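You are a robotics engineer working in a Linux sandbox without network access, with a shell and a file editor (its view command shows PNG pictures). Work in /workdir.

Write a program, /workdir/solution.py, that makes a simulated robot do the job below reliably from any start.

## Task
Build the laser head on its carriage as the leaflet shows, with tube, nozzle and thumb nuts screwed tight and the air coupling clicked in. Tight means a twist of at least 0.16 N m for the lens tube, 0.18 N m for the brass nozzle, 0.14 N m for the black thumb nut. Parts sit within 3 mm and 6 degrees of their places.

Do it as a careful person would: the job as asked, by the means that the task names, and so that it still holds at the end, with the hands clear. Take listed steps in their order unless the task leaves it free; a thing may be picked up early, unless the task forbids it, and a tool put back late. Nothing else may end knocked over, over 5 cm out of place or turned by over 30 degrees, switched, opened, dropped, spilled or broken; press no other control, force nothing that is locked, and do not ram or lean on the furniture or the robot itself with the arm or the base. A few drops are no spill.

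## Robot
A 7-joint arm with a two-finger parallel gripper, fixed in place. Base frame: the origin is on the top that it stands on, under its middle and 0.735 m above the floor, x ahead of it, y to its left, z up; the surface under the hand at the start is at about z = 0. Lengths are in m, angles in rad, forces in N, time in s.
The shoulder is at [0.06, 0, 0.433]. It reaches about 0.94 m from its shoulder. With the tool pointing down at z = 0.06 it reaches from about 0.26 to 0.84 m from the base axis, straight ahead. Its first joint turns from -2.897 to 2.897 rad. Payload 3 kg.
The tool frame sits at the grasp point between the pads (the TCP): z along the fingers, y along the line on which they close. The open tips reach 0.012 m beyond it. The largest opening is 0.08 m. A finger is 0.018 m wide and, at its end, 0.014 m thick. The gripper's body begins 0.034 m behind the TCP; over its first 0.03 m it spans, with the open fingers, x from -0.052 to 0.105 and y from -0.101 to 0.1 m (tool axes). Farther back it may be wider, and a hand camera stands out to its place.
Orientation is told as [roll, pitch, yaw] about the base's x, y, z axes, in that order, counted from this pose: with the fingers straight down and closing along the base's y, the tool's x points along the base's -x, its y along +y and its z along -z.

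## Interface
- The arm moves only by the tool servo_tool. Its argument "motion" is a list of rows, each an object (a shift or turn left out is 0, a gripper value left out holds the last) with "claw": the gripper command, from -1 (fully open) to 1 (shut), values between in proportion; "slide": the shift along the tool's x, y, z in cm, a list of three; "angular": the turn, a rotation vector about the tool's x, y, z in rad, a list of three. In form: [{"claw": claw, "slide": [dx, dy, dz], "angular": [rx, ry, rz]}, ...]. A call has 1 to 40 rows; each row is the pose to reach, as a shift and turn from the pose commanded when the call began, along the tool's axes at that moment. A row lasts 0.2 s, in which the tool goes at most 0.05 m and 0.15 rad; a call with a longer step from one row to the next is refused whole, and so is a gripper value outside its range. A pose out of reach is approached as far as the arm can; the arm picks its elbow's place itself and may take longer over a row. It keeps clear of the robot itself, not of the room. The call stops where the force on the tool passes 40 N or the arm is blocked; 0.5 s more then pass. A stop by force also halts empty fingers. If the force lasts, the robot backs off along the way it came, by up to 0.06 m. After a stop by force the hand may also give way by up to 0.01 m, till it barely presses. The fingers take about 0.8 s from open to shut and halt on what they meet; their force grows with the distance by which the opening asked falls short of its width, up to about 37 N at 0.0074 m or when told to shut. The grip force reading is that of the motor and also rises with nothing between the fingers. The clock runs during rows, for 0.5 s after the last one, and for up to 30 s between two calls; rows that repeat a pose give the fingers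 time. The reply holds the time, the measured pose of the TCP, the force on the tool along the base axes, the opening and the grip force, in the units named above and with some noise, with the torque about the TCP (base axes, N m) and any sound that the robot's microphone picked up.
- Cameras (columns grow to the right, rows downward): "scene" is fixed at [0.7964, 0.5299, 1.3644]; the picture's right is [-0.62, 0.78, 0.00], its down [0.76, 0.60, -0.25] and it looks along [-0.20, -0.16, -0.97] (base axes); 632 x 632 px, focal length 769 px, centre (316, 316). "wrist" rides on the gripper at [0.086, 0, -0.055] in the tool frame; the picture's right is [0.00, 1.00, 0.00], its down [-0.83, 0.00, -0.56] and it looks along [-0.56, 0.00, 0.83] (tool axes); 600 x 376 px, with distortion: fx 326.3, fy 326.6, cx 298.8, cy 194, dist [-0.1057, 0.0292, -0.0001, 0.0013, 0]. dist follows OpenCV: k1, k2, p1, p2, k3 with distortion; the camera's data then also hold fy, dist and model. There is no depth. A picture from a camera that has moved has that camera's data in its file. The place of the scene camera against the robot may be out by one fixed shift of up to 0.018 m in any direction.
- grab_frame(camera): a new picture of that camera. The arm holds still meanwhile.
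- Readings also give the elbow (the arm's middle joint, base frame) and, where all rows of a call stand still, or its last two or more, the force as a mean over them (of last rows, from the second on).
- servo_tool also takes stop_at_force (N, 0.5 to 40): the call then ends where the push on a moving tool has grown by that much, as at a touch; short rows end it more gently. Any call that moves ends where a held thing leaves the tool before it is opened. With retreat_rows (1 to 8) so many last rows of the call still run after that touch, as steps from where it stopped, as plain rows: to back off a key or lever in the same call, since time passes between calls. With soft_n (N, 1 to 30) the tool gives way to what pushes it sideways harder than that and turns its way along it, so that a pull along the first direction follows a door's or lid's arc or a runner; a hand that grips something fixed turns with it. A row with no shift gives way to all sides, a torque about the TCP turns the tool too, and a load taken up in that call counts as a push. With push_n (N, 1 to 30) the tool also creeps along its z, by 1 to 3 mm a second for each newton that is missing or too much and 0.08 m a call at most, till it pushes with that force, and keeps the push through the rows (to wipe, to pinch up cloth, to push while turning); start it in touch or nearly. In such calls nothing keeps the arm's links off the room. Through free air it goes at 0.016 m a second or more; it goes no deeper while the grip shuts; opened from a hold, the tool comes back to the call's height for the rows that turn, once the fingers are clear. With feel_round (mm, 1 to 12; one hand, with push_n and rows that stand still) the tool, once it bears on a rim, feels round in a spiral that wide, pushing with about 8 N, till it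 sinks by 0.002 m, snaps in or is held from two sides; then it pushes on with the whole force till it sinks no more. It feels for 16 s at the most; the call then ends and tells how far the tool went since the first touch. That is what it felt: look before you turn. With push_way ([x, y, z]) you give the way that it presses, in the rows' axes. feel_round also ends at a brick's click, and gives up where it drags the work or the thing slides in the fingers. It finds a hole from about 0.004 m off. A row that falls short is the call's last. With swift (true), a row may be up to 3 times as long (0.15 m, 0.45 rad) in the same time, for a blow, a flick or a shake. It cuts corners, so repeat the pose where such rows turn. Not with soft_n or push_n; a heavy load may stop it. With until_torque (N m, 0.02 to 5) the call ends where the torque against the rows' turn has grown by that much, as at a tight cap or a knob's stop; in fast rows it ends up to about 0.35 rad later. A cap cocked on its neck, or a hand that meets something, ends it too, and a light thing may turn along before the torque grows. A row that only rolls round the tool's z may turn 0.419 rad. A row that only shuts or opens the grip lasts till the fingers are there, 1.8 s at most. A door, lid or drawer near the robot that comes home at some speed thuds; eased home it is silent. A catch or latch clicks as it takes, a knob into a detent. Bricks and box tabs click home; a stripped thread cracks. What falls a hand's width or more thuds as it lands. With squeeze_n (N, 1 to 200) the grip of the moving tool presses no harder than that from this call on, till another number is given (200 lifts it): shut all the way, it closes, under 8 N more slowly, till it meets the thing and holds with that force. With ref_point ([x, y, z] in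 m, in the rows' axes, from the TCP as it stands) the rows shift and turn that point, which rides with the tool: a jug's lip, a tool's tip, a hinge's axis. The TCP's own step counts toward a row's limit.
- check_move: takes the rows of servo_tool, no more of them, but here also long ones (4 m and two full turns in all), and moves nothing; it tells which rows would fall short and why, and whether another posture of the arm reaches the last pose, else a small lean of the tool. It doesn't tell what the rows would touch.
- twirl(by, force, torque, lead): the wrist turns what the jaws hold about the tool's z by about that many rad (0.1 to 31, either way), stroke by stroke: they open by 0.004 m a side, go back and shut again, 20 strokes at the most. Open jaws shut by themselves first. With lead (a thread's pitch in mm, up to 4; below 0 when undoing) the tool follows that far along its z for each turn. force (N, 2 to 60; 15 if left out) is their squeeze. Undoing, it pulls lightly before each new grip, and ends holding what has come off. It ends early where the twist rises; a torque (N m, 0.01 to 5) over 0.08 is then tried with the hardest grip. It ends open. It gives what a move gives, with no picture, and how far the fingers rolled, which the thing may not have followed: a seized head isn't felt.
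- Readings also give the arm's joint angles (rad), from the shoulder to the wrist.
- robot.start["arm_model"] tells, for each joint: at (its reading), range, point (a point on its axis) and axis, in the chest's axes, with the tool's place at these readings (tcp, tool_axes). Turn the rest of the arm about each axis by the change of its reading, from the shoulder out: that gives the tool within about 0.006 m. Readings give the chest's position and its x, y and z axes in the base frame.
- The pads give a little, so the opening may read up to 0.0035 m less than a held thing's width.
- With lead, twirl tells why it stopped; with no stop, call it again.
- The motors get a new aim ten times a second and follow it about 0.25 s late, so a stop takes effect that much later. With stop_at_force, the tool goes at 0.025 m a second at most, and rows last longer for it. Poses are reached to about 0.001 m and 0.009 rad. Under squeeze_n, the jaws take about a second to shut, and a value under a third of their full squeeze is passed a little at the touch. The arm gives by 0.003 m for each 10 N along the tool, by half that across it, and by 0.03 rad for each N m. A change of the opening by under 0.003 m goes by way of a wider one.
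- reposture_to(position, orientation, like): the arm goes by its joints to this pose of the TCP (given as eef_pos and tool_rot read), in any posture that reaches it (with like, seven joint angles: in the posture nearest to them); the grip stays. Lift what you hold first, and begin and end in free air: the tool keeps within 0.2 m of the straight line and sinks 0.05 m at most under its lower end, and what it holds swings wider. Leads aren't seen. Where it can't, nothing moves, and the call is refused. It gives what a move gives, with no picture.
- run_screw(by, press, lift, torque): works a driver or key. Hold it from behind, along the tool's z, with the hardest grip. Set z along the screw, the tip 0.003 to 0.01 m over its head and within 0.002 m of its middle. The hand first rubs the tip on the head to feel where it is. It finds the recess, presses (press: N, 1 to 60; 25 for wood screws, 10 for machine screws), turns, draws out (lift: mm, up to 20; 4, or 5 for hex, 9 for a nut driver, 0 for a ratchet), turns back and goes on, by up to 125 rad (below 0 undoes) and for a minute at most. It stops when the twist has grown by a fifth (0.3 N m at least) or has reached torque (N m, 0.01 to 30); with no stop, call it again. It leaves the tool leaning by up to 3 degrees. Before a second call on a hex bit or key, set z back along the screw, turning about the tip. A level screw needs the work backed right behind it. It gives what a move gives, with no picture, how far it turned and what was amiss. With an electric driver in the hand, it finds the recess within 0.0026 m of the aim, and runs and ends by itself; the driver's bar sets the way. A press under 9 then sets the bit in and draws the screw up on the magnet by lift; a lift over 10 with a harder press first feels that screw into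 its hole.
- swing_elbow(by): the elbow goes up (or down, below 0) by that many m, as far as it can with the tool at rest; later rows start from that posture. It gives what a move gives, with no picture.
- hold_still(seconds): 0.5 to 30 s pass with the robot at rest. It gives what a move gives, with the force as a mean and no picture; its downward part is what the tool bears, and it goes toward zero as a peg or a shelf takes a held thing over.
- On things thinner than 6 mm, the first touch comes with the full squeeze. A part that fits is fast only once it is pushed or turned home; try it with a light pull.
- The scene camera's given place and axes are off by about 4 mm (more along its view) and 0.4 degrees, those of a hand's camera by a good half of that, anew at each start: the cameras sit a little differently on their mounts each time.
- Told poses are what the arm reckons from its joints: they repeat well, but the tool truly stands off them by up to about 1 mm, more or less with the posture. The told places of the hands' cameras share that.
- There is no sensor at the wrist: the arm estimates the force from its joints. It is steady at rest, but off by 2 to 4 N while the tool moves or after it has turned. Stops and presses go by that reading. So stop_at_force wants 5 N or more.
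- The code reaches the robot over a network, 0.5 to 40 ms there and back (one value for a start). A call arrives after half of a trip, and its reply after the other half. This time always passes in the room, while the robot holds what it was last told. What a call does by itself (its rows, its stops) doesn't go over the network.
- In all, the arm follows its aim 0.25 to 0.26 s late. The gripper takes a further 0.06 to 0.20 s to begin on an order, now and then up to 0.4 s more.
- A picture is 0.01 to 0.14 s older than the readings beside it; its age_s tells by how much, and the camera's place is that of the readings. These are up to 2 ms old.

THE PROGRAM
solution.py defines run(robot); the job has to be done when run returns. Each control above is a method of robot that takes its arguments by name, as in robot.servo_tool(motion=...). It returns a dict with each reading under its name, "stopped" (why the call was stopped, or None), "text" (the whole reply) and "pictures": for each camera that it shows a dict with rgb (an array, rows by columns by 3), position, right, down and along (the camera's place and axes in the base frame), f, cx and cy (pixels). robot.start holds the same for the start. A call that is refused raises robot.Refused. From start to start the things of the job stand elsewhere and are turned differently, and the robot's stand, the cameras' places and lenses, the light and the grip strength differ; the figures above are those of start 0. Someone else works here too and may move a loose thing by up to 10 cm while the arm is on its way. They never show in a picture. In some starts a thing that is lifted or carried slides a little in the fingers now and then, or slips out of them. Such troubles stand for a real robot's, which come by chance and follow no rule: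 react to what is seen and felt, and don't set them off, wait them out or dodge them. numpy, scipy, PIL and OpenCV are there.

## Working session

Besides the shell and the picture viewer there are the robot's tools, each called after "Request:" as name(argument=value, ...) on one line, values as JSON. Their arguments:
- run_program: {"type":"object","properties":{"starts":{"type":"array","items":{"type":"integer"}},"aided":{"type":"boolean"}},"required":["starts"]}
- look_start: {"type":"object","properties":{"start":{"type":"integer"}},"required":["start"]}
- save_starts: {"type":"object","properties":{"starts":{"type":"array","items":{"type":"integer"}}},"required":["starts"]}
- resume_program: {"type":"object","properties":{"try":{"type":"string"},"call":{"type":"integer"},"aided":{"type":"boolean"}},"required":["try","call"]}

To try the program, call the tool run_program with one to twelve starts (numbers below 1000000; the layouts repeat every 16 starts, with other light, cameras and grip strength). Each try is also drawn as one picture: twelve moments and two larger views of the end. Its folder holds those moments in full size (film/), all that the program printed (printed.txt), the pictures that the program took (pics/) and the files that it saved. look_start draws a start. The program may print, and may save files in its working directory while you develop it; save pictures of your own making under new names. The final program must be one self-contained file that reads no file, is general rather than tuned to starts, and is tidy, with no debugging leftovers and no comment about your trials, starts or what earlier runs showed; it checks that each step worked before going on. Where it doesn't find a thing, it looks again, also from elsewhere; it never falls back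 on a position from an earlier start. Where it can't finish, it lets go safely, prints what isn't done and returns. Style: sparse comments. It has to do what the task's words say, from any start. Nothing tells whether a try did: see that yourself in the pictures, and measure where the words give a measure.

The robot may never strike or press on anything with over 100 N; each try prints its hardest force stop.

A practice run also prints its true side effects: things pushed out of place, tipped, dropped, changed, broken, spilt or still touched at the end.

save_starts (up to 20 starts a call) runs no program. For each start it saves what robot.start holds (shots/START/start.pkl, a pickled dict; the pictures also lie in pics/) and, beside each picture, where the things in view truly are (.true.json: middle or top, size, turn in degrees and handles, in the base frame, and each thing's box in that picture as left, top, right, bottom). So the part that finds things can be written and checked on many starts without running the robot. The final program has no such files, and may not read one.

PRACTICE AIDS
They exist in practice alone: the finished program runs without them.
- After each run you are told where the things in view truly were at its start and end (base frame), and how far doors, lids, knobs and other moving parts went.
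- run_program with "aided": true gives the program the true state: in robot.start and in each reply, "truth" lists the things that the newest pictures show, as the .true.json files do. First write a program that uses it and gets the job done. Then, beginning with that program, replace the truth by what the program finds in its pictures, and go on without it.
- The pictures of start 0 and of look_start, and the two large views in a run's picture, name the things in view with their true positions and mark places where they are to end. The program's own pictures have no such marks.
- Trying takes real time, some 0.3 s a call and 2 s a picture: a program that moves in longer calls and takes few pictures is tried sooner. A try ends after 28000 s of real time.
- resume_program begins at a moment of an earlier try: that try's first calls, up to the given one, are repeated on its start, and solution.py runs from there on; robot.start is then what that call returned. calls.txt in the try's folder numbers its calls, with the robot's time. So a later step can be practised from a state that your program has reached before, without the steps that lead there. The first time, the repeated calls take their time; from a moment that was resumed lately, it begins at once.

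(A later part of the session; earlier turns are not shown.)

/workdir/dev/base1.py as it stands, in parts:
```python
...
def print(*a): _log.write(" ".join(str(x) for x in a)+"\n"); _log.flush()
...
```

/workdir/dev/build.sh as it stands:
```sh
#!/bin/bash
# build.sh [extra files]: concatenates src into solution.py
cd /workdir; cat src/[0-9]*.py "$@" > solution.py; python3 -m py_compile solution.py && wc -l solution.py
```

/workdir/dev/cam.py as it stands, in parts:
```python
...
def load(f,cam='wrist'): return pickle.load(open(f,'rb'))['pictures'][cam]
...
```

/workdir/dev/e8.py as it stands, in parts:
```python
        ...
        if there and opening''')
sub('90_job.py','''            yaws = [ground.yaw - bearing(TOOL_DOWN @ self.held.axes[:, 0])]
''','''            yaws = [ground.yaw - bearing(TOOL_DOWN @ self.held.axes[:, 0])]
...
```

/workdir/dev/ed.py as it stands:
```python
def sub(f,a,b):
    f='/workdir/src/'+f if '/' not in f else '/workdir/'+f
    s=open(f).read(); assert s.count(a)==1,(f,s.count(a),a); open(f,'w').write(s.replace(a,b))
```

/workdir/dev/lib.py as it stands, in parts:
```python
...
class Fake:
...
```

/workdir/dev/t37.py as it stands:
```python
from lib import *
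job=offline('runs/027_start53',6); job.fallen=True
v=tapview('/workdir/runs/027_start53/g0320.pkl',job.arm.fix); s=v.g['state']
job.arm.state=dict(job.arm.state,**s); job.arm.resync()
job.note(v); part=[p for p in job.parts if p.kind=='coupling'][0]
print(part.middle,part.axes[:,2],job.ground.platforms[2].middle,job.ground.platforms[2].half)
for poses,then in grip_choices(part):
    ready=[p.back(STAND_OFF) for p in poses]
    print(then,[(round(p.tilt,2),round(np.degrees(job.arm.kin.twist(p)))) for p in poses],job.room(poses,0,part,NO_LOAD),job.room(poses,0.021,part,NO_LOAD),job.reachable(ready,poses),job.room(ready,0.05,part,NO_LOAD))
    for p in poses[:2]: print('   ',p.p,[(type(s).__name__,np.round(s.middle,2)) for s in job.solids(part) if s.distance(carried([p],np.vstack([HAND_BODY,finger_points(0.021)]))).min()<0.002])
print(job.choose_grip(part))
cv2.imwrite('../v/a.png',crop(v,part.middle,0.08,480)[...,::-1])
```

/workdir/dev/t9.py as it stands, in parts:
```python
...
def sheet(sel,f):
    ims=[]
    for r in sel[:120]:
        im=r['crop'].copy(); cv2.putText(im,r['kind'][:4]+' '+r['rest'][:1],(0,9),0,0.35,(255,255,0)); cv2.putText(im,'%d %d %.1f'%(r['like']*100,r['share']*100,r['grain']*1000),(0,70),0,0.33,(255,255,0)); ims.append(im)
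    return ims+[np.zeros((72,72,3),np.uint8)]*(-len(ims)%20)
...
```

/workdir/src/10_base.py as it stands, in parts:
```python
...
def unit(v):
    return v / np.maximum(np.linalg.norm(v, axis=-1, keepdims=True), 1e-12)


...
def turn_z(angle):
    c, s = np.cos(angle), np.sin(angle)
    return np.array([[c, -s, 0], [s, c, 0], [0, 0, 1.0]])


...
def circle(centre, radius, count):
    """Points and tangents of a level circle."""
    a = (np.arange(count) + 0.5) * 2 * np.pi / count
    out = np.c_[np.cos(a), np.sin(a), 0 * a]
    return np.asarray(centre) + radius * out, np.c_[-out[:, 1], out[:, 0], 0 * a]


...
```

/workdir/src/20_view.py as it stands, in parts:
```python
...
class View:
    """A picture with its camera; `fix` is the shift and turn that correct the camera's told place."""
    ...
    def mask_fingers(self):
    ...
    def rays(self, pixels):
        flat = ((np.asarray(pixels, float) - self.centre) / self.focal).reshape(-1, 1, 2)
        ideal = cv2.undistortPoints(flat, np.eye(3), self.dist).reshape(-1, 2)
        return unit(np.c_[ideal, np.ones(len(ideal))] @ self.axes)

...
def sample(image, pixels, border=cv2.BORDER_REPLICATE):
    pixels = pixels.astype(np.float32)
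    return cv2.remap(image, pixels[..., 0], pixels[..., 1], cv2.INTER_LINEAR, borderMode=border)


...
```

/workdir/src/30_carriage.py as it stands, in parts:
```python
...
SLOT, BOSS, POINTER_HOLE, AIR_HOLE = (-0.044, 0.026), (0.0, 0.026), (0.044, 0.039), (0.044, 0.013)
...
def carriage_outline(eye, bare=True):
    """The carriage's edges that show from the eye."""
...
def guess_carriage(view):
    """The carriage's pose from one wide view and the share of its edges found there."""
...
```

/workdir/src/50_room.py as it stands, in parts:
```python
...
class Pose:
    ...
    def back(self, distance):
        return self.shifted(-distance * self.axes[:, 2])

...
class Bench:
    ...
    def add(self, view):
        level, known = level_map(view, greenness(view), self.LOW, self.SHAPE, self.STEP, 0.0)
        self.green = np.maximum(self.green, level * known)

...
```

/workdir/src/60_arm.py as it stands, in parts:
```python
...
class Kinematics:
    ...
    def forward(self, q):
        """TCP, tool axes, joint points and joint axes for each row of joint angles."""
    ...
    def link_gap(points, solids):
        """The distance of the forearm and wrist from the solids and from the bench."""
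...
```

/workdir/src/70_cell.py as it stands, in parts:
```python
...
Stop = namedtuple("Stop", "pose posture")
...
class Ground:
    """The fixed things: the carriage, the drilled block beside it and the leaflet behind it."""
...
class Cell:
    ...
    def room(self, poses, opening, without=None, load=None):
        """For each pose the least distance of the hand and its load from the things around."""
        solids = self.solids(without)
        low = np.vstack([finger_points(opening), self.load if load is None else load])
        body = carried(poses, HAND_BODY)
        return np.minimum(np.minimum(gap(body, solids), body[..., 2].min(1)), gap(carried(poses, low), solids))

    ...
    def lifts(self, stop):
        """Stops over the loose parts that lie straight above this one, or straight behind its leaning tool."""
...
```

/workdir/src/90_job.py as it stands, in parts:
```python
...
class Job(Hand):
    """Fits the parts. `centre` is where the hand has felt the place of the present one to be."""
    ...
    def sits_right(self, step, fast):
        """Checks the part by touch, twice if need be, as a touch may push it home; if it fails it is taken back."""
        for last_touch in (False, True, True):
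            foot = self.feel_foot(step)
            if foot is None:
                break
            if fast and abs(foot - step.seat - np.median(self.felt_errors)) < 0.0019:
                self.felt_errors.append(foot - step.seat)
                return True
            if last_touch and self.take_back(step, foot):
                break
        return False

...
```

```bash
cd /workdir && cat src/20_view.py src/30_carriage.py; dev/build.sh; python3 -m pyflakes solution.py 2>&1 | head; python3 - <<'EOF'
import ast,re
src=open('/workdir/solution.py').read(); t=ast.parse(src)
names=[n.name for n in ast.walk(t) if isinstance(n,(ast.FunctionDef,ast.ClassDef))]
names+=[x.id for n in t.body if isinstance(n,ast.Assign) for tg in n.targets for x in ast.walk(tg) if isinstance(x,ast.Name)]
print('unused:',[n for n in set(names) if len(re.findall(r'\b'+n+r'\b',src))<2])
print('io:',re.findall(r'open\(|pickle|truth|log\(|import os',src), 'maxlen',max(map(len,src.split('\n'))))
EOF
```

```text
# ---------------------------------------------------------------- pictures

class View:
    """A picture with its camera; `fix` is the shift and turn that correct the camera's told place."""

    def __init__(self, picture, fix=None, hand=None):
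        self.rgb = picture["rgb"]
        self.size = np.array(self.rgb.shape[1::-1])
        self.focal = np.array([picture["f"], picture.get("fy", picture["f"])])
        self.centre = np.array([picture["cx"], picture["cy"]])
        self.dist = np.array(picture.get("dist", np.zeros(5)), float)
        self.told_eye = np.array(picture["position"], float)
        u, _, vt = np.linalg.svd(np.array([picture["right"], picture["down"], picture["along"]], float))
        self.told_axes = u @ vt
        self.hand = hand
        self.light = cv2.GaussianBlur((self.rgb.astype(np.float32) / 255) ** 2.2, (0, 0), 0.6)
        self.correct(np.zeros(6) if fix is None else fix)
        self.clear = np.ones(self.rgb.shape[:2], np.uint8)
        if hand is not None:
            self.mask_fingers()

    def correct(self, fix):
        self.eye = self.told_eye + fix[:3] @ self.told_axes
        self.axes = turn(fix[3:6]) @ self.told_axes

    def mask_fingers(self):
        tcp, axes, opening = self.hand
        sections = [(0.0135, 0.0105, 0.0155), (-0.011, 0.0105, 0.0165), (-0.034, 0.012, 0.029)]
        for side in (-1, 1):
            rings = [[[x, side * (opening / 2 + y), z] for x in (-wide, wide) for y in (-0.002, thick)]
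                     for z, wide, thick in sections]
            for a, b in zip(rings, rings[1:]):
                hull = cv2.convexHull(self.project(tcp + np.array(a + b) @ axes.T).astype(np.int32))
                cv2.fillConvexPoly(self.clear, hull, 0)

    def project(self, points):
        c = (np.asarray(points, float) - self.eye) @ self.axes.T
        depth = np.maximum(c[..., 2], 1e-3)
        x, y = np.clip(c[..., 0] / depth, -3, 3), np.clip(c[..., 1] / depth, -3, 3)
        k1, k2, p1, p2, k3 = self.dist
        r2 = x * x + y * y
        gain = 1 + r2 * (k1 + r2 * (k2 + r2 * k3))
        u = x * gain + 2 * p1 * x * y + p2 * (r2 + 2 * x * x)
        v = y * gain + 2 * p2 * x * y + p1 * (r2 + 2 * y * y)
        return np.stack([u, v], -1) * self.focal + self.centre

    def rays(self, pixels):
        flat = ((np.asarray(pixels, float) - self.centre) / self.focal).reshape(-1, 1, 2)
        ideal = cv2.undistortPoints(flat, np.eye(3), self.dist).reshape(-1, 2)
        return unit(np.c_[ideal, np.ones(len(ideal))] @ self.axes)

    def on_level(self, pixels, z):
        d = self.rays(pixels)
        return self.eye + d * ((z - self.eye[2]) / np.minimum(d[:, 2], -1e-3))[:, None]

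    def shows(self, pixels, border=3):
        inside = ((pixels >= border) & (pixels < self.size - border)).all(-1)
        u, v = np.moveaxis(np.clip(pixels, 0, self.size - 1).astype(int), -1, 0)
        return inside & (self.clear[v, u] > 0)

    def pixel_size(self, point):
        return (point - self.eye) @ self.axes[2] / self.focal[0]


def sample(image, pixels, border=cv2.BORDER_REPLICATE):
    pixels = pixels.astype(np.float32)
    return cv2.remap(image, pixels[..., 0], pixels[..., 1], cv2.INTER_LINEAR, borderMode=border)


def edge_profiles(view, points, tangents, reach):
    """Contrast across projected model edges, from -reach to reach pixels."""
    pixels = view.project(points)
    way = unit(view.project(points + 1e-4 * tangents) - pixels)
    normal = np.c_[-way[:, 1], way[:, 0]]
    steps = np.arange(-reach - 1.0, reach + 1.01, 0.5)
    line = pixels[:, None] + steps[None, :, None] * normal[:, None]
    values = sum(sample(view.light, line + k * way[:, None]) for k in (-1, 0, 1)) / 3
    rise = np.linalg.norm(values[:, 2:] - values[:, :-2], axis=-1)
    return pixels, normal, steps[1:-1], rise, rise / (np.linalg.norm(values[:, 1:-1], axis=-1) + 0.04)


def match_edges(view, points, tangents, reach):
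    """For each model point the picture's edge beside it, and how clear that is."""
    pixels, normal, steps, rise, contrast = edge_profiles(view, points, tangents, reach)
    peaks = (rise[:, 1:-1] >= rise[:, :-2]) & (rise[:, 1:-1] > rise[:, 2:])
    merit = peaks * np.sqrt(contrast[:, 1:-1]) * np.exp(-0.5 * (steps[1:-1] / (0.7 * reach)) ** 2)
    rows, best = np.arange(len(points)), merit.argmax(1) + 1
    a, b, c = (rise[rows, best + k] for k in (-1, 0, 1))
    offset = steps[best] + 0.25 * np.clip((a - c) / np.minimum(a - 2 * b + c, -1e-9), -1, 1)
    weight = np.clip((contrast[rows, best] - 0.025) / 0.09, 0, 1) * (merit.max(1) > 0) * view.shows(pixels)
    return pixels + offset[:, None] * normal, normal, weight


def fit_edges(views, outline, place, start, spread, reaches):
    """Moves a model till its edges lie on those of the views.

    outline(x, view) gives visible edge points and tangents in the model's frame, place(x, view) that frame.
    Returns the parameters and, for each view, the share of the edges that were found.
    """
    start, spread = np.asarray(start, float), np.asarray(spread, float)
    x, shares = start.copy(), [0.0] * len(views)
    for reach in reaches:
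        matches = []
        for k, view in enumerate(views):
            origin, axes = place(x, view)
            points, tangents = outline(x, view)
            seen = view.shows(view.project(origin + points @ axes.T))
            if seen.sum() >= 6:
                found = match_edges(view, origin + points[seen] @ axes.T, tangents[seen] @ axes.T, reach)
                matches.append((k, points[seen]) + found)
        if not matches:
            break

        def misses(y):
            out = []
            for k, points, target, normal, _ in matches:
                origin, axes = place(y, views[k])
                out.append(((views[k].project(origin + points @ axes.T) - target) * normal).sum(1))
            return out

        miss = np.concatenate(misses(x))
        slope = np.stack([np.concatenate(misses(x + d)) - miss for d in np.diag(spread) * 1e-3], 1) * 1e3
        clarity = np.concatenate([m[4] for m in matches])
        step = np.zeros(len(x))
        for scale in (0.6, 0.4, 0.3, 0.3):
            weight = clarity / (1 + ((miss + slope @ step) / max(0.45, scale * reach)) ** 2) ** 2
            normal_matrix = slope.T @ (slope * weight[:, None]) + np.eye(len(x))
            step = -np.linalg.solve(normal_matrix, slope.T @ (weight * miss) + (x - start) / spread)
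        x = x + step * spread
        for match, left in zip(matches, misses(x)):
            shares[match[0]] = float(np.mean(match[4] * (np.abs(left) < 0.9)))
    for view in views:
        place(x, view)
    return x, shares


def level_map(view, image, low, shape, step, z):
    """The image as seen from above on the level z (rows run along y), and where it is known."""
    x, y = np.meshgrid(low[0] + step * np.arange(shape[0]), low[1] + step * np.arange(shape[1]))
    points = np.stack([x, y, np.full_like(x, z)], -1)
    pixels = view.project(points)
    return sample(image, pixels), view.shows(pixels, 1) & ((points - view.eye) @ view.axes[2] > 0.03)


def tints(light):
    """Log ratios red/green and blue/green, and log brightness."""
    logs = np.log(light + 0.003)
    return np.stack([logs[..., 0] - logs[..., 1], logs[..., 2] - logs[..., 1], logs[..., 1]], -1)


# ---------------------------------------------------------------- the carriage
# Its frame: origin on the bench under its middle, x to the right and y to the back as the leaflet draws it.

BASE = octagon(0.085, -0.0795, 0.0795, 0.0095, 0.008)
PLATE = octagon(0.064, -0.056, 0.058, 0.009, 0.0335)
BLOCK = octagon(0.058, 0.0, 0.052, 0.003, 0.060)
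STUDS = [(-0.038, -0.034), (0.038, -0.034)]
SLOT, BOSS, POINTER_HOLE, AIR_HOLE = (-0.044, 0.026), (0.0, 0.026), (0.044, 0.039), (0.044, 0.013)
STUD_TOP = 0.066
CAMERA_SPREAD = np.array([0.003, 0.003, 0.004, 0.004, 0.004, 0.004])


def carriage_outline(eye, bare=True):
    """The carriage's edges that show from the eye."""
    pieces = []
    for corners, only_far in ((BASE, True), (PLATE, True), (BLOCK, False)):
        points, tangents = along_edges(corners, 0.004)
        far = ((eye - points) * np.cross(tangents, UP)).sum(1) < 0
        pieces.append((points[far | (not only_far)], tangents[far | (not only_far)]))
    pieces += [circle((a * 0.074, b * 0.066, 0.0083), 0.005, 16) for a in (-1, 1) for b in (-1, 1)]
    if bare:
        pieces.append(circle((*BOSS, 0.068), 0.007, 24))
    points, tangents = (np.vstack(z) for z in zip(*pieces))
    hidden = behind_box(points, eye, (-0.059, -0.001, 0.034), (0.059, 0.053, 0.0595)) & (points[:, 2] < 0.05)
    hidden |= behind_box(points, eye, (-0.066, -0.058, 0.02), (0.066, 0.06, 0.034)) & (points[:, 2] < 0.02)
    return points[~hidden], tangents[~hidden]


def fit_carriage(views, pose, spread, reaches, fix=None, fix_spread=None, bare=True):
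    """Refines the carriage's pose (x, y, z, yaw) and, with fix_spread, the camera's correction as well."""
    def place(x, view):
        if fix_spread is not None:
            view.correct(x[4:])
        return x[:3], turn_z(x[3])

    def outline(x, view):
        return carriage_outline((view.eye - x[:3]) @ turn_z(x[3]), bare)

    if fix_spread is not None:
        pose, spread = np.r_[pose, fix], np.r_[spread, fix_spread]
    return fit_edges(views, outline, place, pose, spread, reaches)


def lock_on_carriage(view, pose, steps):
    """The carriage's pose as this view alone has it, sought so many steps to each side of the given one."""
    shifts = sorted(np.ndindex(2 * steps + 1, 2 * steps + 1), key=lambda s: np.hypot(s[0] - steps, s[1] - steps))
    best = (pose, 0.0)
    for shift in shifts:
        start = pose + np.r_[0.007 * (np.array(shift) - steps), 0, 0]
        found, (share,) = fit_carriage([view], start, (0.01, 0.01, 0.005, 0.03), (8, 5, 3, 3, 2, 2))
        best = max(best, (found, share), key=lambda fit: fit[1])
        if share > 0.8:
            break
    return best


def reconcile(views, sightings, pose, fix):
    """The carriage's pose and the camera's correction that agree with the corners as each view shows them."""
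    def misses(x):
        for view in views:
            view.correct(x[4:])
        off = [view.project(carriage_corners(x)) - seen for view, seen in zip(views, sightings)]
        return np.r_[np.ravel(off), x[4:] / CAMERA_SPREAD, x[2] / 0.0001]

    x = optimize.least_squares(misses, np.r_[pose, fix], x_scale=0.001).x
    misses(x)
    return x[:4], x[4:]


def carriage_corners(pose):
    return pose[:3] + np.vstack([BASE, BLOCK])[::2] @ turn_z(pose[3]).T


def bench_tint(view):
    """The tint of the green bench: the commonest green one."""
    tint = tints(view.light)[view.clear > 0]
    green = tint[(tint[:, 0] < -0.25) & (tint[:, 1] < 0.1) & (tint[:, 2] > -4)]
    return np.median(green, 0) if len(green) > 500 else np.array([-0.7, -0.45, -1.5])


def guess_carriage(view):
    """The carriage's pose from one wide view and the share of its edges found there."""
    step, low, shape, half = 0.004, (-0.3, -0.9), (330, 450), 32
    tint = tints(cv2.GaussianBlur(view.light, (0, 0), 0.8)) - bench_tint(view)
    teal = np.clip((tint[..., 1] - 0.12) / 0.3, 0, 1) * np.clip((tint[..., 1] - tint[..., 0] - 0.15) / 0.4, 0, 1)
    green = np.clip(1.5 - np.hypot(tint[..., 0] / 0.45, tint[..., 1] / 0.22), 0, 1)
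    maps = []
    for image in (teal, green):
        level, known = level_map(view, image.astype(np.float32), low, shape, step, 0.008)
        maps.append(level * known)
    blob = cv2.blur(maps[0], (45, 45)) * np.minimum(cv2.blur(maps[1], (75, 75)), 0.3)
    guesses = []
    for row, column in peaks_of(blob, 3, 30):
        centre = np.array([low[0] + column * step, low[1] + row * step, 0.0])
        windows = [cv2.getRectSubPix(m, (2 * half + 41, 2 * half + 41), (float(column), float(row))) for m in maps]
        for yaw in np.radians(np.arange(0, 360, 5)):
            def drawn(*outlines):
                points = np.vstack(outlines) @ turn_z(yaw).T
                eye = view.eye - centre
                points = eye + (points - eye) * ((0.008 - eye[2]) / (points[:, 2] - eye[2]))[:, None]
                mask = np.zeros((2 * half + 1, 2 * half + 1), np.float32)
                hull = cv2.convexHull(np.round((points[:, :2] / step + half) * 16).astype(np.int32))
                return cv2.fillConvexPoly(mask, hull, 1.0, shift=4)

            base, around = drawn(BASE), drawn(BASE * (1.18, 1.18, 1))
            body = np.maximum(drawn(PLATE, PLATE * (1, 1, 0.7)), drawn(BLOCK, BLOCK * (1, 1, 0.55)))
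            rim, outside = base * (1 - body), around * (1 - base) * (1 - body)
            weights = (rim / rim.sum() - 0.5 * body / body.sum() - 0.5 * outside / outside.sum(),
                       0.5 * outside / outside.sum() - 0.5 * body / body.sum() - 0.2 * rim / rim.sum())
            score = sum(cv2.matchTemplate(w, t, cv2.TM_CCORR) for w, t in zip(windows, weights))
            _, best, _, (du, dv) = cv2.minMaxLoc(score)
            guesses.append((best, centre[0] + (du - 20) * step, centre[1] + (dv - 20) * step, 0.0, yaw))
    tried, results = [], []
    for _, *pose in sorted(guesses, reverse=True):
        if len(tried) < 8 and all(apart(pose, t) > 0.04 or abs(wrap(pose[3] - t[3])) > 0.3 for t in tried):
            tried.append(pose)
            pose, (share,) = fit_carriage([view], pose, (0.01, 0.01, 0.004, 0.1), (5, 4, 3, 2, 2))
            results.append((share, pose))
    share, pose = max(results, key=lambda r: r[0], default=(0.0, None))
    return pose, share


def peaks_of(image, count, radius):
    image, found = image.copy(), []
    for _ in range(count):
        row, column = np.unravel_index(image.argmax(), image.shape)
        if image[row, column] <= 0:
            break
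        found.append((row, column))
        image[max(row - radius, 0):row + radius, max(column - radius, 0):column + radius] = 0
    return found

1993 solution.py
python3.13: No module named pyflakes
unused: ['on_level']
io: ['log(', 'log(', 'log('] maxlen 120
```

```bash
cd /workdir/dev && grep -n "rays(\|bare\b\|border=\|BORDER\|\.hand\b" ../src/*.py | cut -c1-150; cat > /tmp/e1.py <<'EOF'
from ed import sub
sub('20_view.py','''    def rays(self, pixels):
        flat = ((np.asarray(pixels, float) - self.centre) / self.focal).reshape(-1, 1, 2)
        ideal = cv2.undistortPoints(flat, np.eye(3), self.dist).reshape(-1, 2)
        return unit(np.c_[ideal, np.ones(len(ideal))] @ self.axes)

    def on_level(self, pixels, z):
        d = self.rays(pixels)
        return self.eye + d * ((z - self.eye[2]) / np.minimum(d[:, 2], -1e-3))[:, None]

''','')
sub('20_view.py','''        self.hand = hand
''','')
sub('20_view.py','''self.mask_fingers()''','''self.mask_fingers(*hand)''')
sub('20_view.py','''    def mask_fingers(self):
        tcp, axes, opening = self.hand
''','''    def mask_fingers(self, tcp, axes, opening):
''')
sub('20_view.py','''def sample(image, pixels, border=cv2.BORDER_REPLICATE):''','''def sample(image, pixels):''')
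sub('20_view.py','''borderMode=border)''','''borderMode=cv2.BORDER_REPLICATE)''')
sub('30_carriage.py','''def carriage_outline(eye, bare=True):
    """The carriage's edges''','''def carriage_outline(eye):
    """The bare carriage's edges''')
sub('30_carriage.py','''    if bare:
        pieces.append(circle((*BOSS, 0.068), 0.007, 24))''','''    pieces.append(circle((*BOSS, 0.068), 0.007, 24))''')
sub('30_carriage.py','''fix_spread=None, bare=True):''','''fix_spread=None):''')
sub('30_carriage.py','''@ turn_z(x[3]), bare)''','''@ turn_z(x[3]))''')
sub('90_job.py','''"""Checks the part by touch, twice if need be, as a touch may push it home; if it fails it is taken back."""''','''"""Checks the part by touch, again if need be, as a touch may push it home; if it fails it is taken back."""''')
EOF
PYTHONPATH=. python3 /tmp/e1.py; cd ..; dev/build.sh; cd dev; python3 t37.py | tail -1; cp -r ../src ../bak/src_2030
```

```text
../src/20_view.py:16:        self.hand = hand
../src/20_view.py:28:        tcp, axes, opening = self.hand
../src/20_view.py:48:    def rays(self, pixels):
../src/20_view.py:54:        d = self.rays(pixels)
../src/20_view.py:57:    def shows(self, pixels, border=3):
../src/20_view.py:66:def sample(image, pixels, border=cv2.BORDER_REPLICATE):
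../src/30_carriage.py:14:def carriage_outline(eye, bare=True):
../src/30_carriage.py:22:    if bare:
../src/30_carriage.py:30:def fit_carriage(views, pose, spread, reaches, fix=None, fix_spread=None, bare=True):
../src/30_carriage.py:38:        return carriage_outline((view.eye - x[:3]) @ turn_z(x[3]), bare)
../src/50_room.py:120:    """A map of where the bare bench has been seen."""
../src/70_cell.py:124:                bare = sample(green, view.project(old.outline(view.eye, 0.85))[None]).mean() > 0.9
../src/70_cell.py:125:                old.votes -= 2.0 if bare else 0.3
../src/80_hand.py:329:        """A near pose for putting the held part on bare bench, where it can then be gripped in the best way."""
../src/80_hand.py:334:        bare = self.bench.at(spots[:, None] + circle((0, 0, 0), 0.05, 8)[0]).min(1) > 0.6
../src/80_hand.py:336:        good = bare & (reach > 0.34) & (reach < 0.72) & (clear > 0.04)
1981 solution.py
Grip(pose=<lib.Pose object at 0x7f18eaf5c360>, width=0.029, opening=np.float64(0.041), then=0.0)
```

Request:
run_program(starts=[59,60,61,62,63,69,70,73,80,96,113,130])

```text
start 59: the program ran to its end; ended at 1036 s after 315 calls; force stops 0; side effects: none; picture: runs/030_start59/film.png
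truly, at the start (base frame, m): blue mirror slide middle [0.621, 0.473, 0.018], turned -53.0 degrees; red dot pointer middle [0.18, -0.043, 0.017], turned 70.0 degrees; mounted lens middle [0.495, 0.405, 0.008], turned 49.0 degrees; red seal ring middle [0.593, 0.515, 0.004], turned -44.0 degrees; steel spacer middle [0.172, 0.142, 0.005], turned 21.0 degrees; white guide wheel middle [0.297, 0.211, 0.006], turned 19.0 degrees; steel spacer middle [0.226, 0.367, 0.005], turned -68.0 degrees; white guide wheel middle [0.339, 0.317, 0.006], turned -23.0 degrees; air coupling middle [0.489, 0.079, 0.015], turned -44.0 degrees; lens tube middle [0.59, 0.186, 0.018], turned 128.0 degrees; brass nozzle middle [0.366, 0.409, 0.021], turned 166.0 degrees; black thumb nut middle [0.414, 0.095, 0.007], turned 84.0 degrees; black thumb nut middle [0.253, 0.163, 0.007], turned 33.0 degrees; leaflet middle [0.609, -0.024, 0.133], turned -133.0 degrees; drilled block middle [0.368, 0.0, 0.008], turned -135.0 degrees
truly, at the end (base frame, m): blue mirror slide middle [0.505, 0.236, 0.06], turned -135.0 degrees; red dot pointer middle [0.451, 0.165, 0.059], turned 69.0 degrees; white guide wheel middle [0.458, 0.274, 0.05], turned 12.0 degrees; white guide wheel middle [0.404, 0.22, 0.05], turned -40.0 degrees; air coupling middle [0.434, 0.183, 0.065], turned -23.0 degrees; lens tube middle [0.474, 0.205, 0.078], turned 177.0 degrees; brass nozzle middle [0.474, 0.205, 0.11], turned -141.0 degrees; black thumb nut middle [0.458, 0.274, 0.062], turned 167.0 degrees; black thumb nut middle [0.404, 0.221, 0.062], turned 164.0 degrees; leaflet middle [0.609, -0.024, 0.133], turned -133.0 degrees; drilled block middle [0.368, 0.0, 0.008], turned -135.0 degrees

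start 60: the program ran to its end; ended at 1096 s after 365 calls; force stops 0; side effects: none; picture: runs/030_start60/film.png
truly, at the start (base frame, m): blue mirror slide middle [0.677, 0.273, 0.018], turned -9.0 degrees; red dot pointer middle [0.401, 0.072, 0.017], turned 113.0 degrees; mounted lens middle [0.592, 0.161, 0.008], turned -19.0 degrees; red seal ring middle [0.721, 0.131, 0.004], turned -68.0 degrees; steel spacer middle [0.576, 0.243, 0.005], turned -168.0 degrees; white guide wheel middle [0.164, 0.054, 0.006], turned 85.0 degrees; steel spacer middle [0.563, 0.29, 0.005], turned 179.0 degrees; white guide wheel middle [0.398, 0.291, 0.006], turned 72.0 degrees; air coupling middle [0.249, 0.195, 0.015], turned 87.0 degrees; lens tube middle [0.462, 0.066, 0.018], turned 100.0 degrees; brass nozzle middle [0.364, 0.206, 0.021], turned 102.0 degrees; black thumb nut middle [0.204, 0.253, 0.007], turned -6.0 degrees; black thumb nut middle [0.366, 0.133, 0.007], turned -17.0 degrees; leaflet middle [0.477, -0.091, 0.133], turned 174.0 degrees; drilled block middle [0.26, 0.09, 0.008], turned 180.0 degrees
truly, at the end (base frame, m): blue mirror slide middle [0.524, 0.16, 0.06], turned -179.0 degrees; red dot pointer middle [0.436, 0.147, 0.059], turned 125.0 degrees; white guide wheel middle [0.442, 0.22, 0.05], turned 47.0 degrees; white guide wheel middle [0.518, 0.22, 0.05], turned 58.0 degrees; air coupling middle [0.436, 0.173, 0.065], turned 68.0 degrees; lens tube middle [0.48, 0.16, 0.078], turned 149.0 degrees; brass nozzle middle [0.48, 0.16, 0.11], turned -155.0 degrees; black thumb nut middle [0.442, 0.22, 0.062], turned 83.0 degrees; black thumb nut middle [0.518, 0.22, 0.062], turned 173.0 degrees; leaflet middle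 [0.477, -0.091, 0.133], turned 174.0 degrees; drilled block middle [0.26, 0.09, 0.008], turned 180.0 degrees

start 61: the program ran to its end; ended at 1013 s after 305 calls; force stops 0; side effects: none; picture: runs/030_start61/film.png
truly, at the start (base frame, m): blue mirror slide middle [0.676, -0.455, 0.018], turned 102.0 degrees; red dot pointer middle [0.316, -0.433, 0.017], turned -164.0 degrees; mounted lens middle [0.719, -0.329, 0.008], turned -98.0 degrees; red seal ring middle [0.599, -0.447, 0.004], turned -166.0 degrees; white guide wheel middle [0.369, -0.135, 0.006], turned 104.0 degrees; steel spacer middle [0.286, -0.234, 0.005], turned -22.0 degrees; white guide wheel middle [0.588, -0.326, 0.006], turned 123.0 degrees; air coupling middle [0.499, -0.214, 0.015], turned 107.0 degrees; lens tube middle [0.779, -0.258, 0.018], turned -180.0 degrees; brass nozzle middle [0.618, -0.508, 0.021], turned 44.0 degrees; black thumb nut middle [0.096, -0.158, 0.007], turned -158.0 degrees; black thumb nut middle [0.458, 0.036, 0.007], turned -92.0 degrees
truly, at the end (base frame, m): blue mirror slide middle [0.413, -0.328, 0.06], turned 135.0 degrees; red dot pointer middle [0.341, -0.275, 0.059], turned -149.0 degrees; white guide wheel middle [0.451, -0.281, 0.05], turned 23.0 degrees; white guide wheel middle [0.397, -0.227, 0.05], turned 114.0 degrees; air coupling middle [0.36, -0.256, 0.065], turned 89.0 degrees; lens tube middle [0.382, -0.297, 0.078], turned -63.0 degrees; brass nozzle middle [0.382, -0.297, 0.11], turned 121.0 degrees; black thumb nut middle [0.397, -0.228, 0.062], turned 27.0 degrees; black thumb nut middle [0.451, -0.281, 0.062], turned 7.0 degrees; leaflet middle [0.158, -0.457, 0.133], turned 134.0 degrees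; drilled block middle [0.177, -0.191, 0.008], turned 135.0 degrees

start 62: the program ran to its end; ended at 1564 s after 385 calls; force stops 0; side effects: none; picture: runs/030_start62/film.png
truly, at the start (base frame, m): blue mirror slide middle [0.395, 0.12, 0.018], turned -179.0 degrees; red dot pointer middle [0.359, 0.115, 0.017], turned 98.0 degrees; mounted lens middle [0.679, 0.23, 0.008], turned 7.0 degrees; red seal ring middle [0.652, 0.313, 0.004], turned 45.0 degrees; steel spacer middle [0.289, 0.292, 0.005], turned -50.0 degrees; white guide wheel middle [0.444, 0.295, 0.006], turned -61.0 degrees; steel spacer middle [0.415, 0.065, 0.005], turned 4.0 degrees; white guide wheel middle [0.655, 0.177, 0.006], turned 92.0 degrees; air coupling middle [0.407, 0.372, 0.015], turned -108.0 degrees; lens tube middle [0.894, 0.063, 0.018], turned 151.0 degrees; brass nozzle middle [0.696, 0.034, 0.021], turned 89.0 degrees; black thumb nut middle [0.237, 0.175, 0.007], turned 41.0 degrees; black thumb nut middle [0.418, 0.189, 0.007], turned 155.0 degrees; leaflet middle [0.446, -0.1, 0.133], turned 178.0 degrees; drilled block middle [0.31, 0.04, 0.008], turned 180.0 degrees
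truly, at the end (base frame, m): blue mirror slide middle [0.574, 0.11, 0.06], turned 180.0 degrees; red dot pointer middle [0.486, 0.097, 0.059], turned 49.0 degrees; white guide wheel middle [0.568, 0.17, 0.05], turned -75.0 degrees; white guide wheel middle [0.492, 0.17, 0.05], turned 106.0 degrees; air coupling middle [0.486, 0.123, 0.065], turned -141.0 degrees; lens tube middle [0.53, 0.11, 0.078], turned -53.0 degrees; brass nozzle middle [0.53, 0.11, 0.11], turned -176.0 degrees; black thumb nut middle [0.568, 0.17, 0.062], turned -131.0 degrees; black thumb nut middle [0.492, 0.17, 0.062], turned 134.0 degrees; leaflet middle [0.446, -0.1, 0.133], turned 178.0 degrees; drilled block middle [0.31, 0.04, 0.008], turned 180.0 degrees

start 63: the program ran to its end; ended at 6 s after 1 calls; force stops 0; side effects: none; picture: runs/030_start63/film.png
truly, at the start (base frame, m): blue mirror slide middle [0.738, 0.323, 0.018], turned 88.0 degrees; red dot pointer middle [0.513, 0.093, 0.017], turned -69.0 degrees; mounted lens middle [0.581, 0.116, 0.008], turned -64.0 degrees; red seal ring middle [0.747, 0.138, 0.004], turned 96.0 degrees; steel spacer middle [0.241, 0.094, 0.005], turned 99.0 degrees; white guide wheel middle [0.384, 0.376, 0.006], turned 95.0 degrees; steel spacer middle [0.399, 0.111, 0.005], turned -56.0 degrees; white guide wheel middle [0.413, 0.304, 0.006], turned -129.0 degrees; air coupling middle [0.457, 0.219, 0.023], turned 104.0 degrees; lens tube middle [0.622, 0.453, 0.018], turned -65.0 degrees; brass nozzle middle [0.6, 0.349, 0.021], turned -71.0 degrees; black thumb nut middle [0.439, 0.47, 0.007], turned -140.0 degrees; black thumb nut middle [0.492, 0.433, 0.007], turned -174.0 degrees; leaflet middle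 [0.454, -0.056, 0.133], turned 179.0 degrees; drilled block middle [0.31, 0.14, 0.008], turned 180.0 degrees
truly, at the end (base frame, m): blue mirror slide middle [0.738, 0.323, 0.018], turned 88.0 degrees; red dot pointer middle [0.513, 0.093, 0.017], turned -69.0 degrees; mounted lens middle [0.581, 0.116, 0.008], turned -64.0 degrees; red seal ring middle [0.747, 0.138, 0.004], turned 96.0 degrees; steel spacer middle [0.241, 0.094, 0.005], turned 99.0 degrees; white guide wheel middle [0.384, 0.376, 0.006], turned 95.0 degrees; steel spacer middle [0.399, 0.111, 0.005], turned -56.0 degrees; white guide wheel middle [0.413, 0.304, 0.006], turned -129.0 degrees; air coupling middle [0.457, 0.219, 0.023], turned 104.0 degrees; lens tube middle [0.622, 0.453, 0.018], turned -65.0 degrees; brass nozzle middle [0.6, 0.349, 0.021], turned -71.0 degrees; black thumb nut middle [0.439, 0.47, 0.007], turned -140.0 degrees; black thumb nut middle [0.492, 0.433, 0.007], turned -174.0 degrees; leaflet middle [0.454, -0.056, 0.133], turned 179.0 degrees; drilled block middle [0.31, 0.14, 0.008], turned 180.0 degrees
Stopped: there is no clear way. Not fitted: left spacer, right spacer, left wheel, right wheel, left thumb nut, right thumb nut, air coupling, pointer, mirror slide, lens tube, lens, seal ring, nozzle.

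start 69: the program ran to its end; ended at 1066 s after 321 calls; force stops 0; side effects: none; picture: runs/030_start69/film.png
truly, at the start (base frame, m): blue mirror slide middle [0.469, 0.36, 0.018], turned 21.0 degrees; red dot pointer middle [0.547, 0.246, 0.017], turned -35.0 degrees; mounted lens middle [0.348, 0.107, 0.008], turned 3.0 degrees; red seal ring middle [0.117, 0.352, 0.004], turned 106.0 degrees; steel spacer middle [0.462, 0.467, 0.005], turned -132.0 degrees; white guide wheel middle [0.746, 0.215, 0.006], turned -83.0 degrees; steel spacer middle [0.523, 0.197, 0.005], turned 78.0 degrees; white guide wheel middle [0.665, 0.163, 0.006], turned 45.0 degrees; air coupling middle [0.635, 0.327, 0.015], turned -23.0 degrees; lens tube middle [0.252, 0.221, 0.018], turned 87.0 degrees; brass nozzle middle [0.353, 0.205, 0.021], turned -41.0 degrees; black thumb nut middle [0.534, 0.342, 0.007], turned -117.0 degrees; black thumb nut middle [0.688, 0.358, 0.007], turned 144.0 degrees; drilled block middle [0.59, 0.41, 0.008], turned 0.0 degrees
truly, at the end (base frame, m): blue mirror slide middle [0.326, 0.34, 0.06], turned -1.0 degrees; red dot pointer middle [0.414, 0.353, 0.059], turned -15.0 degrees; steel spacer middle [0.408, 0.28, 0.039], turned -139.0 degrees; white guide wheel middle [0.408, 0.28, 0.05], turned -65.0 degrees; steel spacer middle [0.332, 0.28, 0.039], turned 103.0 degrees; white guide wheel middle [0.332, 0.28, 0.05], turned 73.0 degrees; air coupling middle [0.414, 0.327, 0.065], turned -7.0 degrees; lens tube middle [0.37, 0.34, 0.078], turned -76.0 degrees; brass nozzle middle [0.37, 0.34, 0.11], turned 39.0 degrees; black thumb nut middle [0.332, 0.28, 0.062], turned 17.0 degrees; black thumb nut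 middle [0.408, 0.28, 0.062], turned -37.0 degrees; leaflet middle [0.36, 0.602, 0.133], turned -1.0 degrees; drilled block middle [0.59, 0.41, 0.008], turned 0.0 degrees

start 70: the program ran to its end; ended at 1005 s after 310 calls; force stops 0; side effects: none; picture: runs/030_start70/film.png
truly, at the start (base frame, m): blue mirror slide middle [0.741, 0.232, 0.018], turned -168.0 degrees; red dot pointer middle [0.425, -0.065, 0.017], turned 24.0 degrees; mounted lens middle [0.63, 0.025, 0.008], turned 125.0 degrees; red seal ring middle [0.644, 0.385, 0.004], turned -105.0 degrees; steel spacer middle [0.451, -0.041, 0.005], turned -80.0 degrees; white guide wheel middle [0.371, -0.033, 0.006], turned -162.0 degrees; steel spacer middle [0.297, 0.057, 0.005], turned 170.0 degrees; white guide wheel middle [0.576, -0.052, 0.006], turned -106.0 degrees; air coupling middle [0.246, -0.078, 0.015], turned -13.0 degrees; lens tube middle [0.358, 0.267, 0.018], turned 79.0 degrees; brass nozzle middle [0.49, 0.214, 0.021], turned -155.0 degrees; black thumb nut middle [0.398, 0.038, 0.007], turned 79.0 degrees; black thumb nut middle [0.206, -0.18, 0.007], turned -174.0 degrees; drilled block middle [0.438, -0.141, 0.008], turned -135.0 degrees; leaflet middle [0.734, -0.12, 0.133], turned -132.0 degrees
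truly, at the end (base frame, m): blue mirror slide middle [0.576, 0.095, 0.06], turned -136.0 degrees; red dot pointer middle [0.522, 0.024, 0.059], turned 35.0 degrees; white guide wheel middle [0.529, 0.133, 0.05], turned -178.0 degrees; white guide wheel middle [0.475, 0.079, 0.05], turned -86.0 degrees; air coupling middle [0.504, 0.042, 0.065], turned 13.0 degrees; lens tube middle [0.544, 0.064, 0.078], turned -178.0 degrees; brass nozzle middle [0.544, 0.064, 0.11], turned 166.0 degrees; black thumb nut middle [0.529, 0.133, 0.062], turned 169.0 degrees; black thumb nut middle [0.475, 0.079, 0.062], turned 41.0 degrees; leaflet middle [0.734, -0.12, 0.133], turned -132.0 degrees; drilled block middle [0.438, -0.141, 0.008], turned -135.0 degrees

start 73: the program ran to its end; ended at 1096 s after 360 calls; force stops 0; side effects: none; picture: runs/030_start73/film.png
truly, at the start (base frame, m): blue mirror slide middle [0.49, 0.593, 0.018], turned -31.0 degrees; red dot pointer middle [0.454, 0.24, 0.017], turned -132.0 degrees; mounted lens middle [0.599, 0.525, 0.008], turned -92.0 degrees; red seal ring middle [0.586, 0.33, 0.004], turned -11.0 degrees; steel spacer middle [0.2, 0.101, 0.005], turned -36.0 degrees; white guide wheel middle [0.278, 0.234, 0.006], turned -121.0 degrees; steel spacer middle [0.345, -0.06, 0.005], turned 142.0 degrees; white guide wheel middle [0.212, 0.388, 0.006], turned -57.0 degrees; air coupling middle [0.54, 0.37, 0.015], turned -45.0 degrees; lens tube middle [0.359, 0.472, 0.018], turned 125.0 degrees; brass nozzle middle [0.444, 0.442, 0.021], turned 9.0 degrees; black thumb nut middle [0.115, 0.396, 0.007], turned -115.0 degrees; black thumb nut middle [0.334, 0.387, 0.007], turned -147.0 degrees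; leaflet middle [0.552, 0.087, 0.133], turned -135.0 degrees; drilled block middle [0.297, 0.071, 0.008], turned -135.0 degrees
truly, at the end (base frame, m): blue mirror slide middle [0.434, 0.307, 0.06], turned -135.0 degrees; red dot pointer middle [0.381, 0.236, 0.059], turned -123.0 degrees; white guide wheel middle [0.388, 0.345, 0.05], turned -76.0 degrees; white guide wheel middle [0.334, 0.291, 0.05], turned -85.0 degrees; air coupling middle [0.363, 0.254, 0.065], turned -41.0 degrees; lens tube middle [0.403, 0.276, 0.078], turned -111.0 degrees; brass nozzle middle [0.403, 0.276, 0.11], turned 46.0 degrees; black thumb nut middle [0.334, 0.291, 0.062], turned -26.0 degrees; black thumb nut middle [0.387, 0.345, 0.062], turned -98.0 degrees; leaflet middle [0.552, 0.087, 0.133], turned -135.0 degrees; drilled block middle [0.297, 0.071, 0.008], turned -135.0 degrees

start 80: the program ran to its end; ended at 1014 s after 315 calls; force stops 0; side effects: none; picture: runs/030_start80/film.png
truly, at the start (base frame, m): blue mirror slide middle [0.863, 0.255, 0.018], turned 167.0 degrees; red dot pointer middle [0.336, 0.062, 0.017], turned -136.0 degrees; mounted lens middle [0.581, 0.026, 0.008], turned -67.0 degrees; red seal ring middle [0.719, 0.129, 0.004], turned -10.0 degrees; steel spacer middle [0.361, 0.235, 0.005], turned -43.0 degrees; white guide wheel middle [0.457, 0.327, 0.006], turned -147.0 degrees; steel spacer middle [0.299, 0.364, 0.005], turned 93.0 degrees; white guide wheel middle [0.296, -0.068, 0.006], turned -62.0 degrees; air coupling middle [0.192, 0.199, 0.015], turned 179.0 degrees; lens tube middle [0.73, 0.033, 0.018], turned 34.0 degrees; brass nozzle middle [0.652, 0.178, 0.021], turned 165.0 degrees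; black thumb nut middle [0.471, 0.012, 0.007], turned -43.0 degrees; black thumb nut middle [0.205, 0.382, 0.007], turned 122.0 degrees; drilled block middle [0.26, 0.04, 0.008], turned 180.0 degrees
truly, at the end (base frame, m): blue mirror slide middle [0.524, 0.11, 0.06], turned 180.0 degrees; red dot pointer middle [0.436, 0.097, 0.059], turned -98.0 degrees; white guide wheel middle [0.518, 0.17, 0.05], turned 116.0 degrees; white guide wheel middle [0.442, 0.17, 0.05], turned -39.0 degrees; air coupling middle [0.436, 0.123, 0.065], turned 141.0 degrees; lens tube middle [0.48, 0.11, 0.078], turned -168.0 degrees; brass nozzle middle [0.48, 0.11, 0.11], turned -89.0 degrees; black thumb nut middle [0.518, 0.17, 0.062], turned 17.0 degrees; black thumb nut middle [0.442, 0.17, 0.062], turned 102.0 degrees; leaflet middle [0.577, -0.154, 0.133], turned -177.0 degrees; drilled block middle [0.26, 0.04, 0.008], turned 180.0 degrees

start 96: the program ran to its end; ended at 1277 s after 329 calls; force stops 0; side effects: none; picture: runs/030_start96/film.png
truly, at the start (base frame, m): blue mirror slide middle [0.863, 0.255, 0.018], turned 167.0 degrees; red dot pointer middle [0.336, 0.062, 0.017], turned -136.0 degrees; mounted lens middle [0.581, 0.026, 0.008], turned -67.0 degrees; red seal ring middle [0.719, 0.129, 0.004], turned -10.0 degrees; steel spacer middle [0.361, 0.235, 0.005], turned -43.0 degrees; white guide wheel middle [0.457, 0.327, 0.006], turned -147.0 degrees; steel spacer middle [0.299, 0.364, 0.005], turned 93.0 degrees; white guide wheel middle [0.296, -0.068, 0.006], turned -62.0 degrees; air coupling middle [0.192, 0.199, 0.015], turned 179.0 degrees; lens tube middle [0.73, 0.033, 0.018], turned 34.0 degrees; brass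 nozzle middle [0.652, 0.178, 0.021], turned 165.0 degrees; black thumb nut middle [0.471, 0.012, 0.007], turned -43.0 degrees; black thumb nut middle [0.205, 0.382, 0.007], turned 122.0 degrees; leaflet middle [0.577, -0.154, 0.133], turned -177.0 degrees; drilled block middle [0.26, 0.04, 0.008], turned 180.0 degrees
truly, at the end (base frame, m): blue mirror slide middle [0.524, 0.11, 0.06], turned -180.0 degrees; red dot pointer middle [0.436, 0.097, 0.059], turned -151.0 degrees; white guide wheel middle [0.518, 0.17, 0.05], turned -164.0 degrees; white guide wheel middle [0.442, 0.17, 0.05], turned -13.0 degrees; air coupling middle [0.436, 0.123, 0.065], turned 137.0 degrees; lens tube middle [0.48, 0.11, 0.078], turned -165.0 degrees; brass nozzle middle [0.48, 0.11, 0.11], turned -68.0 degrees; black thumb nut middle [0.518, 0.17, 0.062], turned 50.0 degrees; black thumb nut middle [0.442, 0.17, 0.062], turned -167.0 degrees; leaflet middle [0.577, -0.154, 0.133], turned -177.0 degrees; drilled block middle [0.26, 0.04, 0.008], turned 180.0 degrees

start 113: the program ran to its end; ended at 986 s after 308 calls; force stops 2, the hardest at 40 N; side effects: none; picture: runs/030_start113/film.png
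truly, at the start (base frame, m): blue mirror slide middle [0.089, 0.31, 0.018], turned 82.0 degrees; red dot pointer middle [0.694, 0.038, 0.017], turned -20.0 degrees; mounted lens middle [0.244, 0.337, 0.008], turned 52.0 degrees; red seal ring middle [0.362, 0.301, 0.004], turned 40.0 degrees; steel spacer middle [0.775, 0.334, 0.005], turned 164.0 degrees; white guide wheel middle [0.632, 0.19, 0.006], turned 83.0 degrees; steel spacer middle [0.465, 0.092, 0.005], turned -115.0 degrees; white guide wheel middle [0.45, 0.341, 0.006], turned -28.0 degrees; air coupling middle [0.576, 0.213, 0.015], turned -78.0 degrees; lens tube middle [0.646, 0.247, 0.018], turned 115.0 degrees; brass nozzle middle [0.256, 0.002, 0.021], turned -42.0 degrees; black thumb nut middle [0.708, 0.232, 0.007], turned -21.0 degrees; black thumb nut middle [0.564, 0.061, 0.007], turned -29.0 degrees
truly, at the end (base frame, m): blue mirror slide middle [0.426, 0.24, 0.06], turned 0.0 degrees; red dot pointer middle [0.514, 0.253, 0.059], turned 33.0 degrees; steel spacer middle [0.508, 0.18, 0.039], turned 157.0 degrees; white guide wheel middle [0.432, 0.18, 0.05], turned -1.0 degrees; white guide wheel middle [0.508, 0.18, 0.05], turned -48.0 degrees; air coupling middle [0.514, 0.227, 0.065], turned -69.0 degrees; lens tube middle [0.47, 0.24, 0.078], turned 151.0 degrees; brass nozzle middle [0.47, 0.24, 0.11], turned 119.0 degrees; black thumb nut middle [0.508, 0.18, 0.062], turned 99.0 degrees; black thumb nut middle [0.432, 0.18, 0.062], turned 78.0 degrees; leaflet middle [0.401, 0.485, 0.133], turned 1.0 degrees; drilled block middle [0.69, 0.31, 0.008], turned 0.0 degrees

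start 130: the program ran to its end; ended at 5 s after 1 calls; force stops 0; side effects: none; picture: runs/030_start130/film.png
truly, at the start (base frame, m): blue mirror slide middle [0.324, 0.727, 0.018], turned 98.0 degrees; red dot pointer middle [0.085, 0.277, 0.017], turned -129.0 degrees; mounted lens middle [0.246, 0.61, 0.008], turned 8.0 degrees; red seal ring middle [0.518, 0.553, 0.004], turned 92.0 degrees; steel spacer middle [0.154, 0.368, 0.005], turned 147.0 degrees; white guide wheel middle [0.012, 0.485, 0.006], turned 87.0 degrees; steel spacer middle [0.275, 0.307, 0.005], turned -71.0 degrees; white guide wheel middle [0.313, 0.629, 0.006], turned 158.0 degrees; air coupling middle [0.356, 0.378, 0.015], turned -166.0 degrees; lens tube middle [0.361, 0.667, 0.018], turned 142.0 degrees; brass nozzle middle [0.374, 0.57, 0.021], turned 154.0 degrees; black thumb nut middle [0.209, 0.383, 0.007], turned -91.0 degrees; black thumb nut middle [0.251, 0.146, 0.007], turned -20.0 degrees; leaflet middle [0.534, 0.342, 0.133], turned -137.0 degrees; drilled block middle [0.191, 0.247, 0.008], turned -135.0 degrees
truly, at the end (base frame, m): blue mirror slide middle [0.324, 0.727, 0.018], turned 98.0 degrees; red dot pointer middle [0.085, 0.277, 0.017], turned -129.0 degrees; mounted lens middle [0.246, 0.61, 0.008], turned 8.0 degrees; red seal ring middle [0.518, 0.553, 0.004], turned 92.0 degrees; steel spacer middle [0.154, 0.368, 0.005], turned 147.0 degrees; white guide wheel middle [0.012, 0.485, 0.006], turned 87.0 degrees; steel spacer middle [0.275, 0.307, 0.005], turned -71.0 degrees; white guide wheel middle [0.313, 0.629, 0.006], turned 158.0 degrees; air coupling middle [0.356, 0.378, 0.015], turned -166.0 degrees; lens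 tube middle [0.361, 0.667, 0.018], turned 142.0 degrees; brass nozzle middle [0.374, 0.57, 0.021], turned 154.0 degrees; black thumb nut middle [0.209, 0.383, 0.007], turned -91.0 degrees; black thumb nut middle [0.251, 0.146, 0.007], turned -20.0 degrees; leaflet middle [0.534, 0.342, 0.133], turned -137.0 degrees; drilled block middle [0.191, 0.247, 0.008], turned -135.0 degrees
Stopped: there is no clear way. Not fitted: left spacer, right spacer, left wheel, right wheel, left thumb nut, right thumb nut, air coupling, pointer, mirror slide, lens tube, lens, seal ring, nozzle.
```

Request:
save_starts(starts=[63,130,113])

```text
shots/63: start.pkl, pics/000_scene.true.json, pics/000_wrist.true.json
shots/130: start.pkl, pics/000_scene.true.json, pics/000_wrist.true.json
shots/113: start.pkl, pics/000_scene.true.json, pics/000_wrist.true.json
```

```bash
cd /workdir/dev && cat > t39.py <<'EOF'
from lib import *
for n in sys.argv[1:]:
    st=pickle.load(open('/workdir/shots/%s/start.pkl'%n,'rb')); job=Job(Fake(st))
    scene=View(st['pictures']['scene']); pose,share=guess_carriage(scene); job.bench.add(scene)
    g=job.ground=Ground(pose,job.bench); arm=job.arm
    print(n,st['eef_pos'],st['joint angles'],'carriage',pose,round(share,2),'leaflet',g.leaflet_known,g.sheet.middle)
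    q=np.array(st['joint angles']); pts=arm.kin.forward(q[None])[2]
    print('  room',job.room([arm.pose],0.08),'link',[arm.kin.link_gap(pts,[s]) for s in g.tall],'lifts',len(job.lifts(Stop(arm.pose,q))))
EOF
python3 t39.py 63 130 113; grep -n -i "passed its limit" ../runs/030_start113/calls.txt | cut -c1-250; head -5 ../runs/030_start113/calls.txt | cut -c1-250
```

```text
63 [0.4741, -0.1042, 0.2887] [0.415, -0.15, -0.681, 2.625, -0.154, 0.635, -0.136] carriage [ 0.5307  0.2398 -0.0061  3.1374] 0.91 leaflet True [ 0.4514 -0.0674  0.1066]
  room [-0.0803] link [array([0.0601]), array([-0.0535])] lifts 1
130 [0.4713, 0.2294, 0.3137] [0.497, -0.052, 0.012, 2.468, 0.0, 0.724, 0.508] carriage [ 0.2753  0.463  -0.0069  3.9242] 0.82 leaflet True [0.5391 0.3199 0.1066]
  room [-0.0238] link [array([0.0847]), array([-0.])] lifts 1
113 [0.4677, 0.1301, 0.3669] [0.272, -0.274, 0.035, 2.55, 0.012, 0.866, 0.298] carriage [ 0.4717  0.2098 -0.0001  0.0006] 0.93 leaflet True [0.3936 0.4972 0.1066]
  room [0.1] link [array([0.1]), array([0.1])] lifts 1
1 3.4 s reposture_to
2 5.3 s servo_tool
3 5.4 s grab_frame
4 8.3 s reposture_to
5 9.0 s servo_tool
```

```bash
cd /workdir && python3 - <<'EOF'
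import cv2,numpy as np,glob
ims=[]
for n in (63,130):
    a=cv2.imread(f'shots/{n}/pics/000_scene.png'); b=cv2.imread(f'shots/{n}/pics/000_wrist.png')
    ims.append(np.vstack([cv2.resize(a,(560,560)),cv2.resize(b,(560,351))]))
cv2.imwrite('v/a.png',np.hstack(ims))
EOF
ls shots | tr '\n' ' '; grep -vE "^[0-9]+ [0-9.]+ s [a-z_]+$" runs/030_start113/calls.txt | cut -c1-150 | head -50
```

```text
0 1 10 11 113 12 13 130 14 15 16 17 18 19 2 20 21 22 23 24 25 26 27 28 29 3 30 31 4 42 43 46 47 5 6 63 7 8 9 
```

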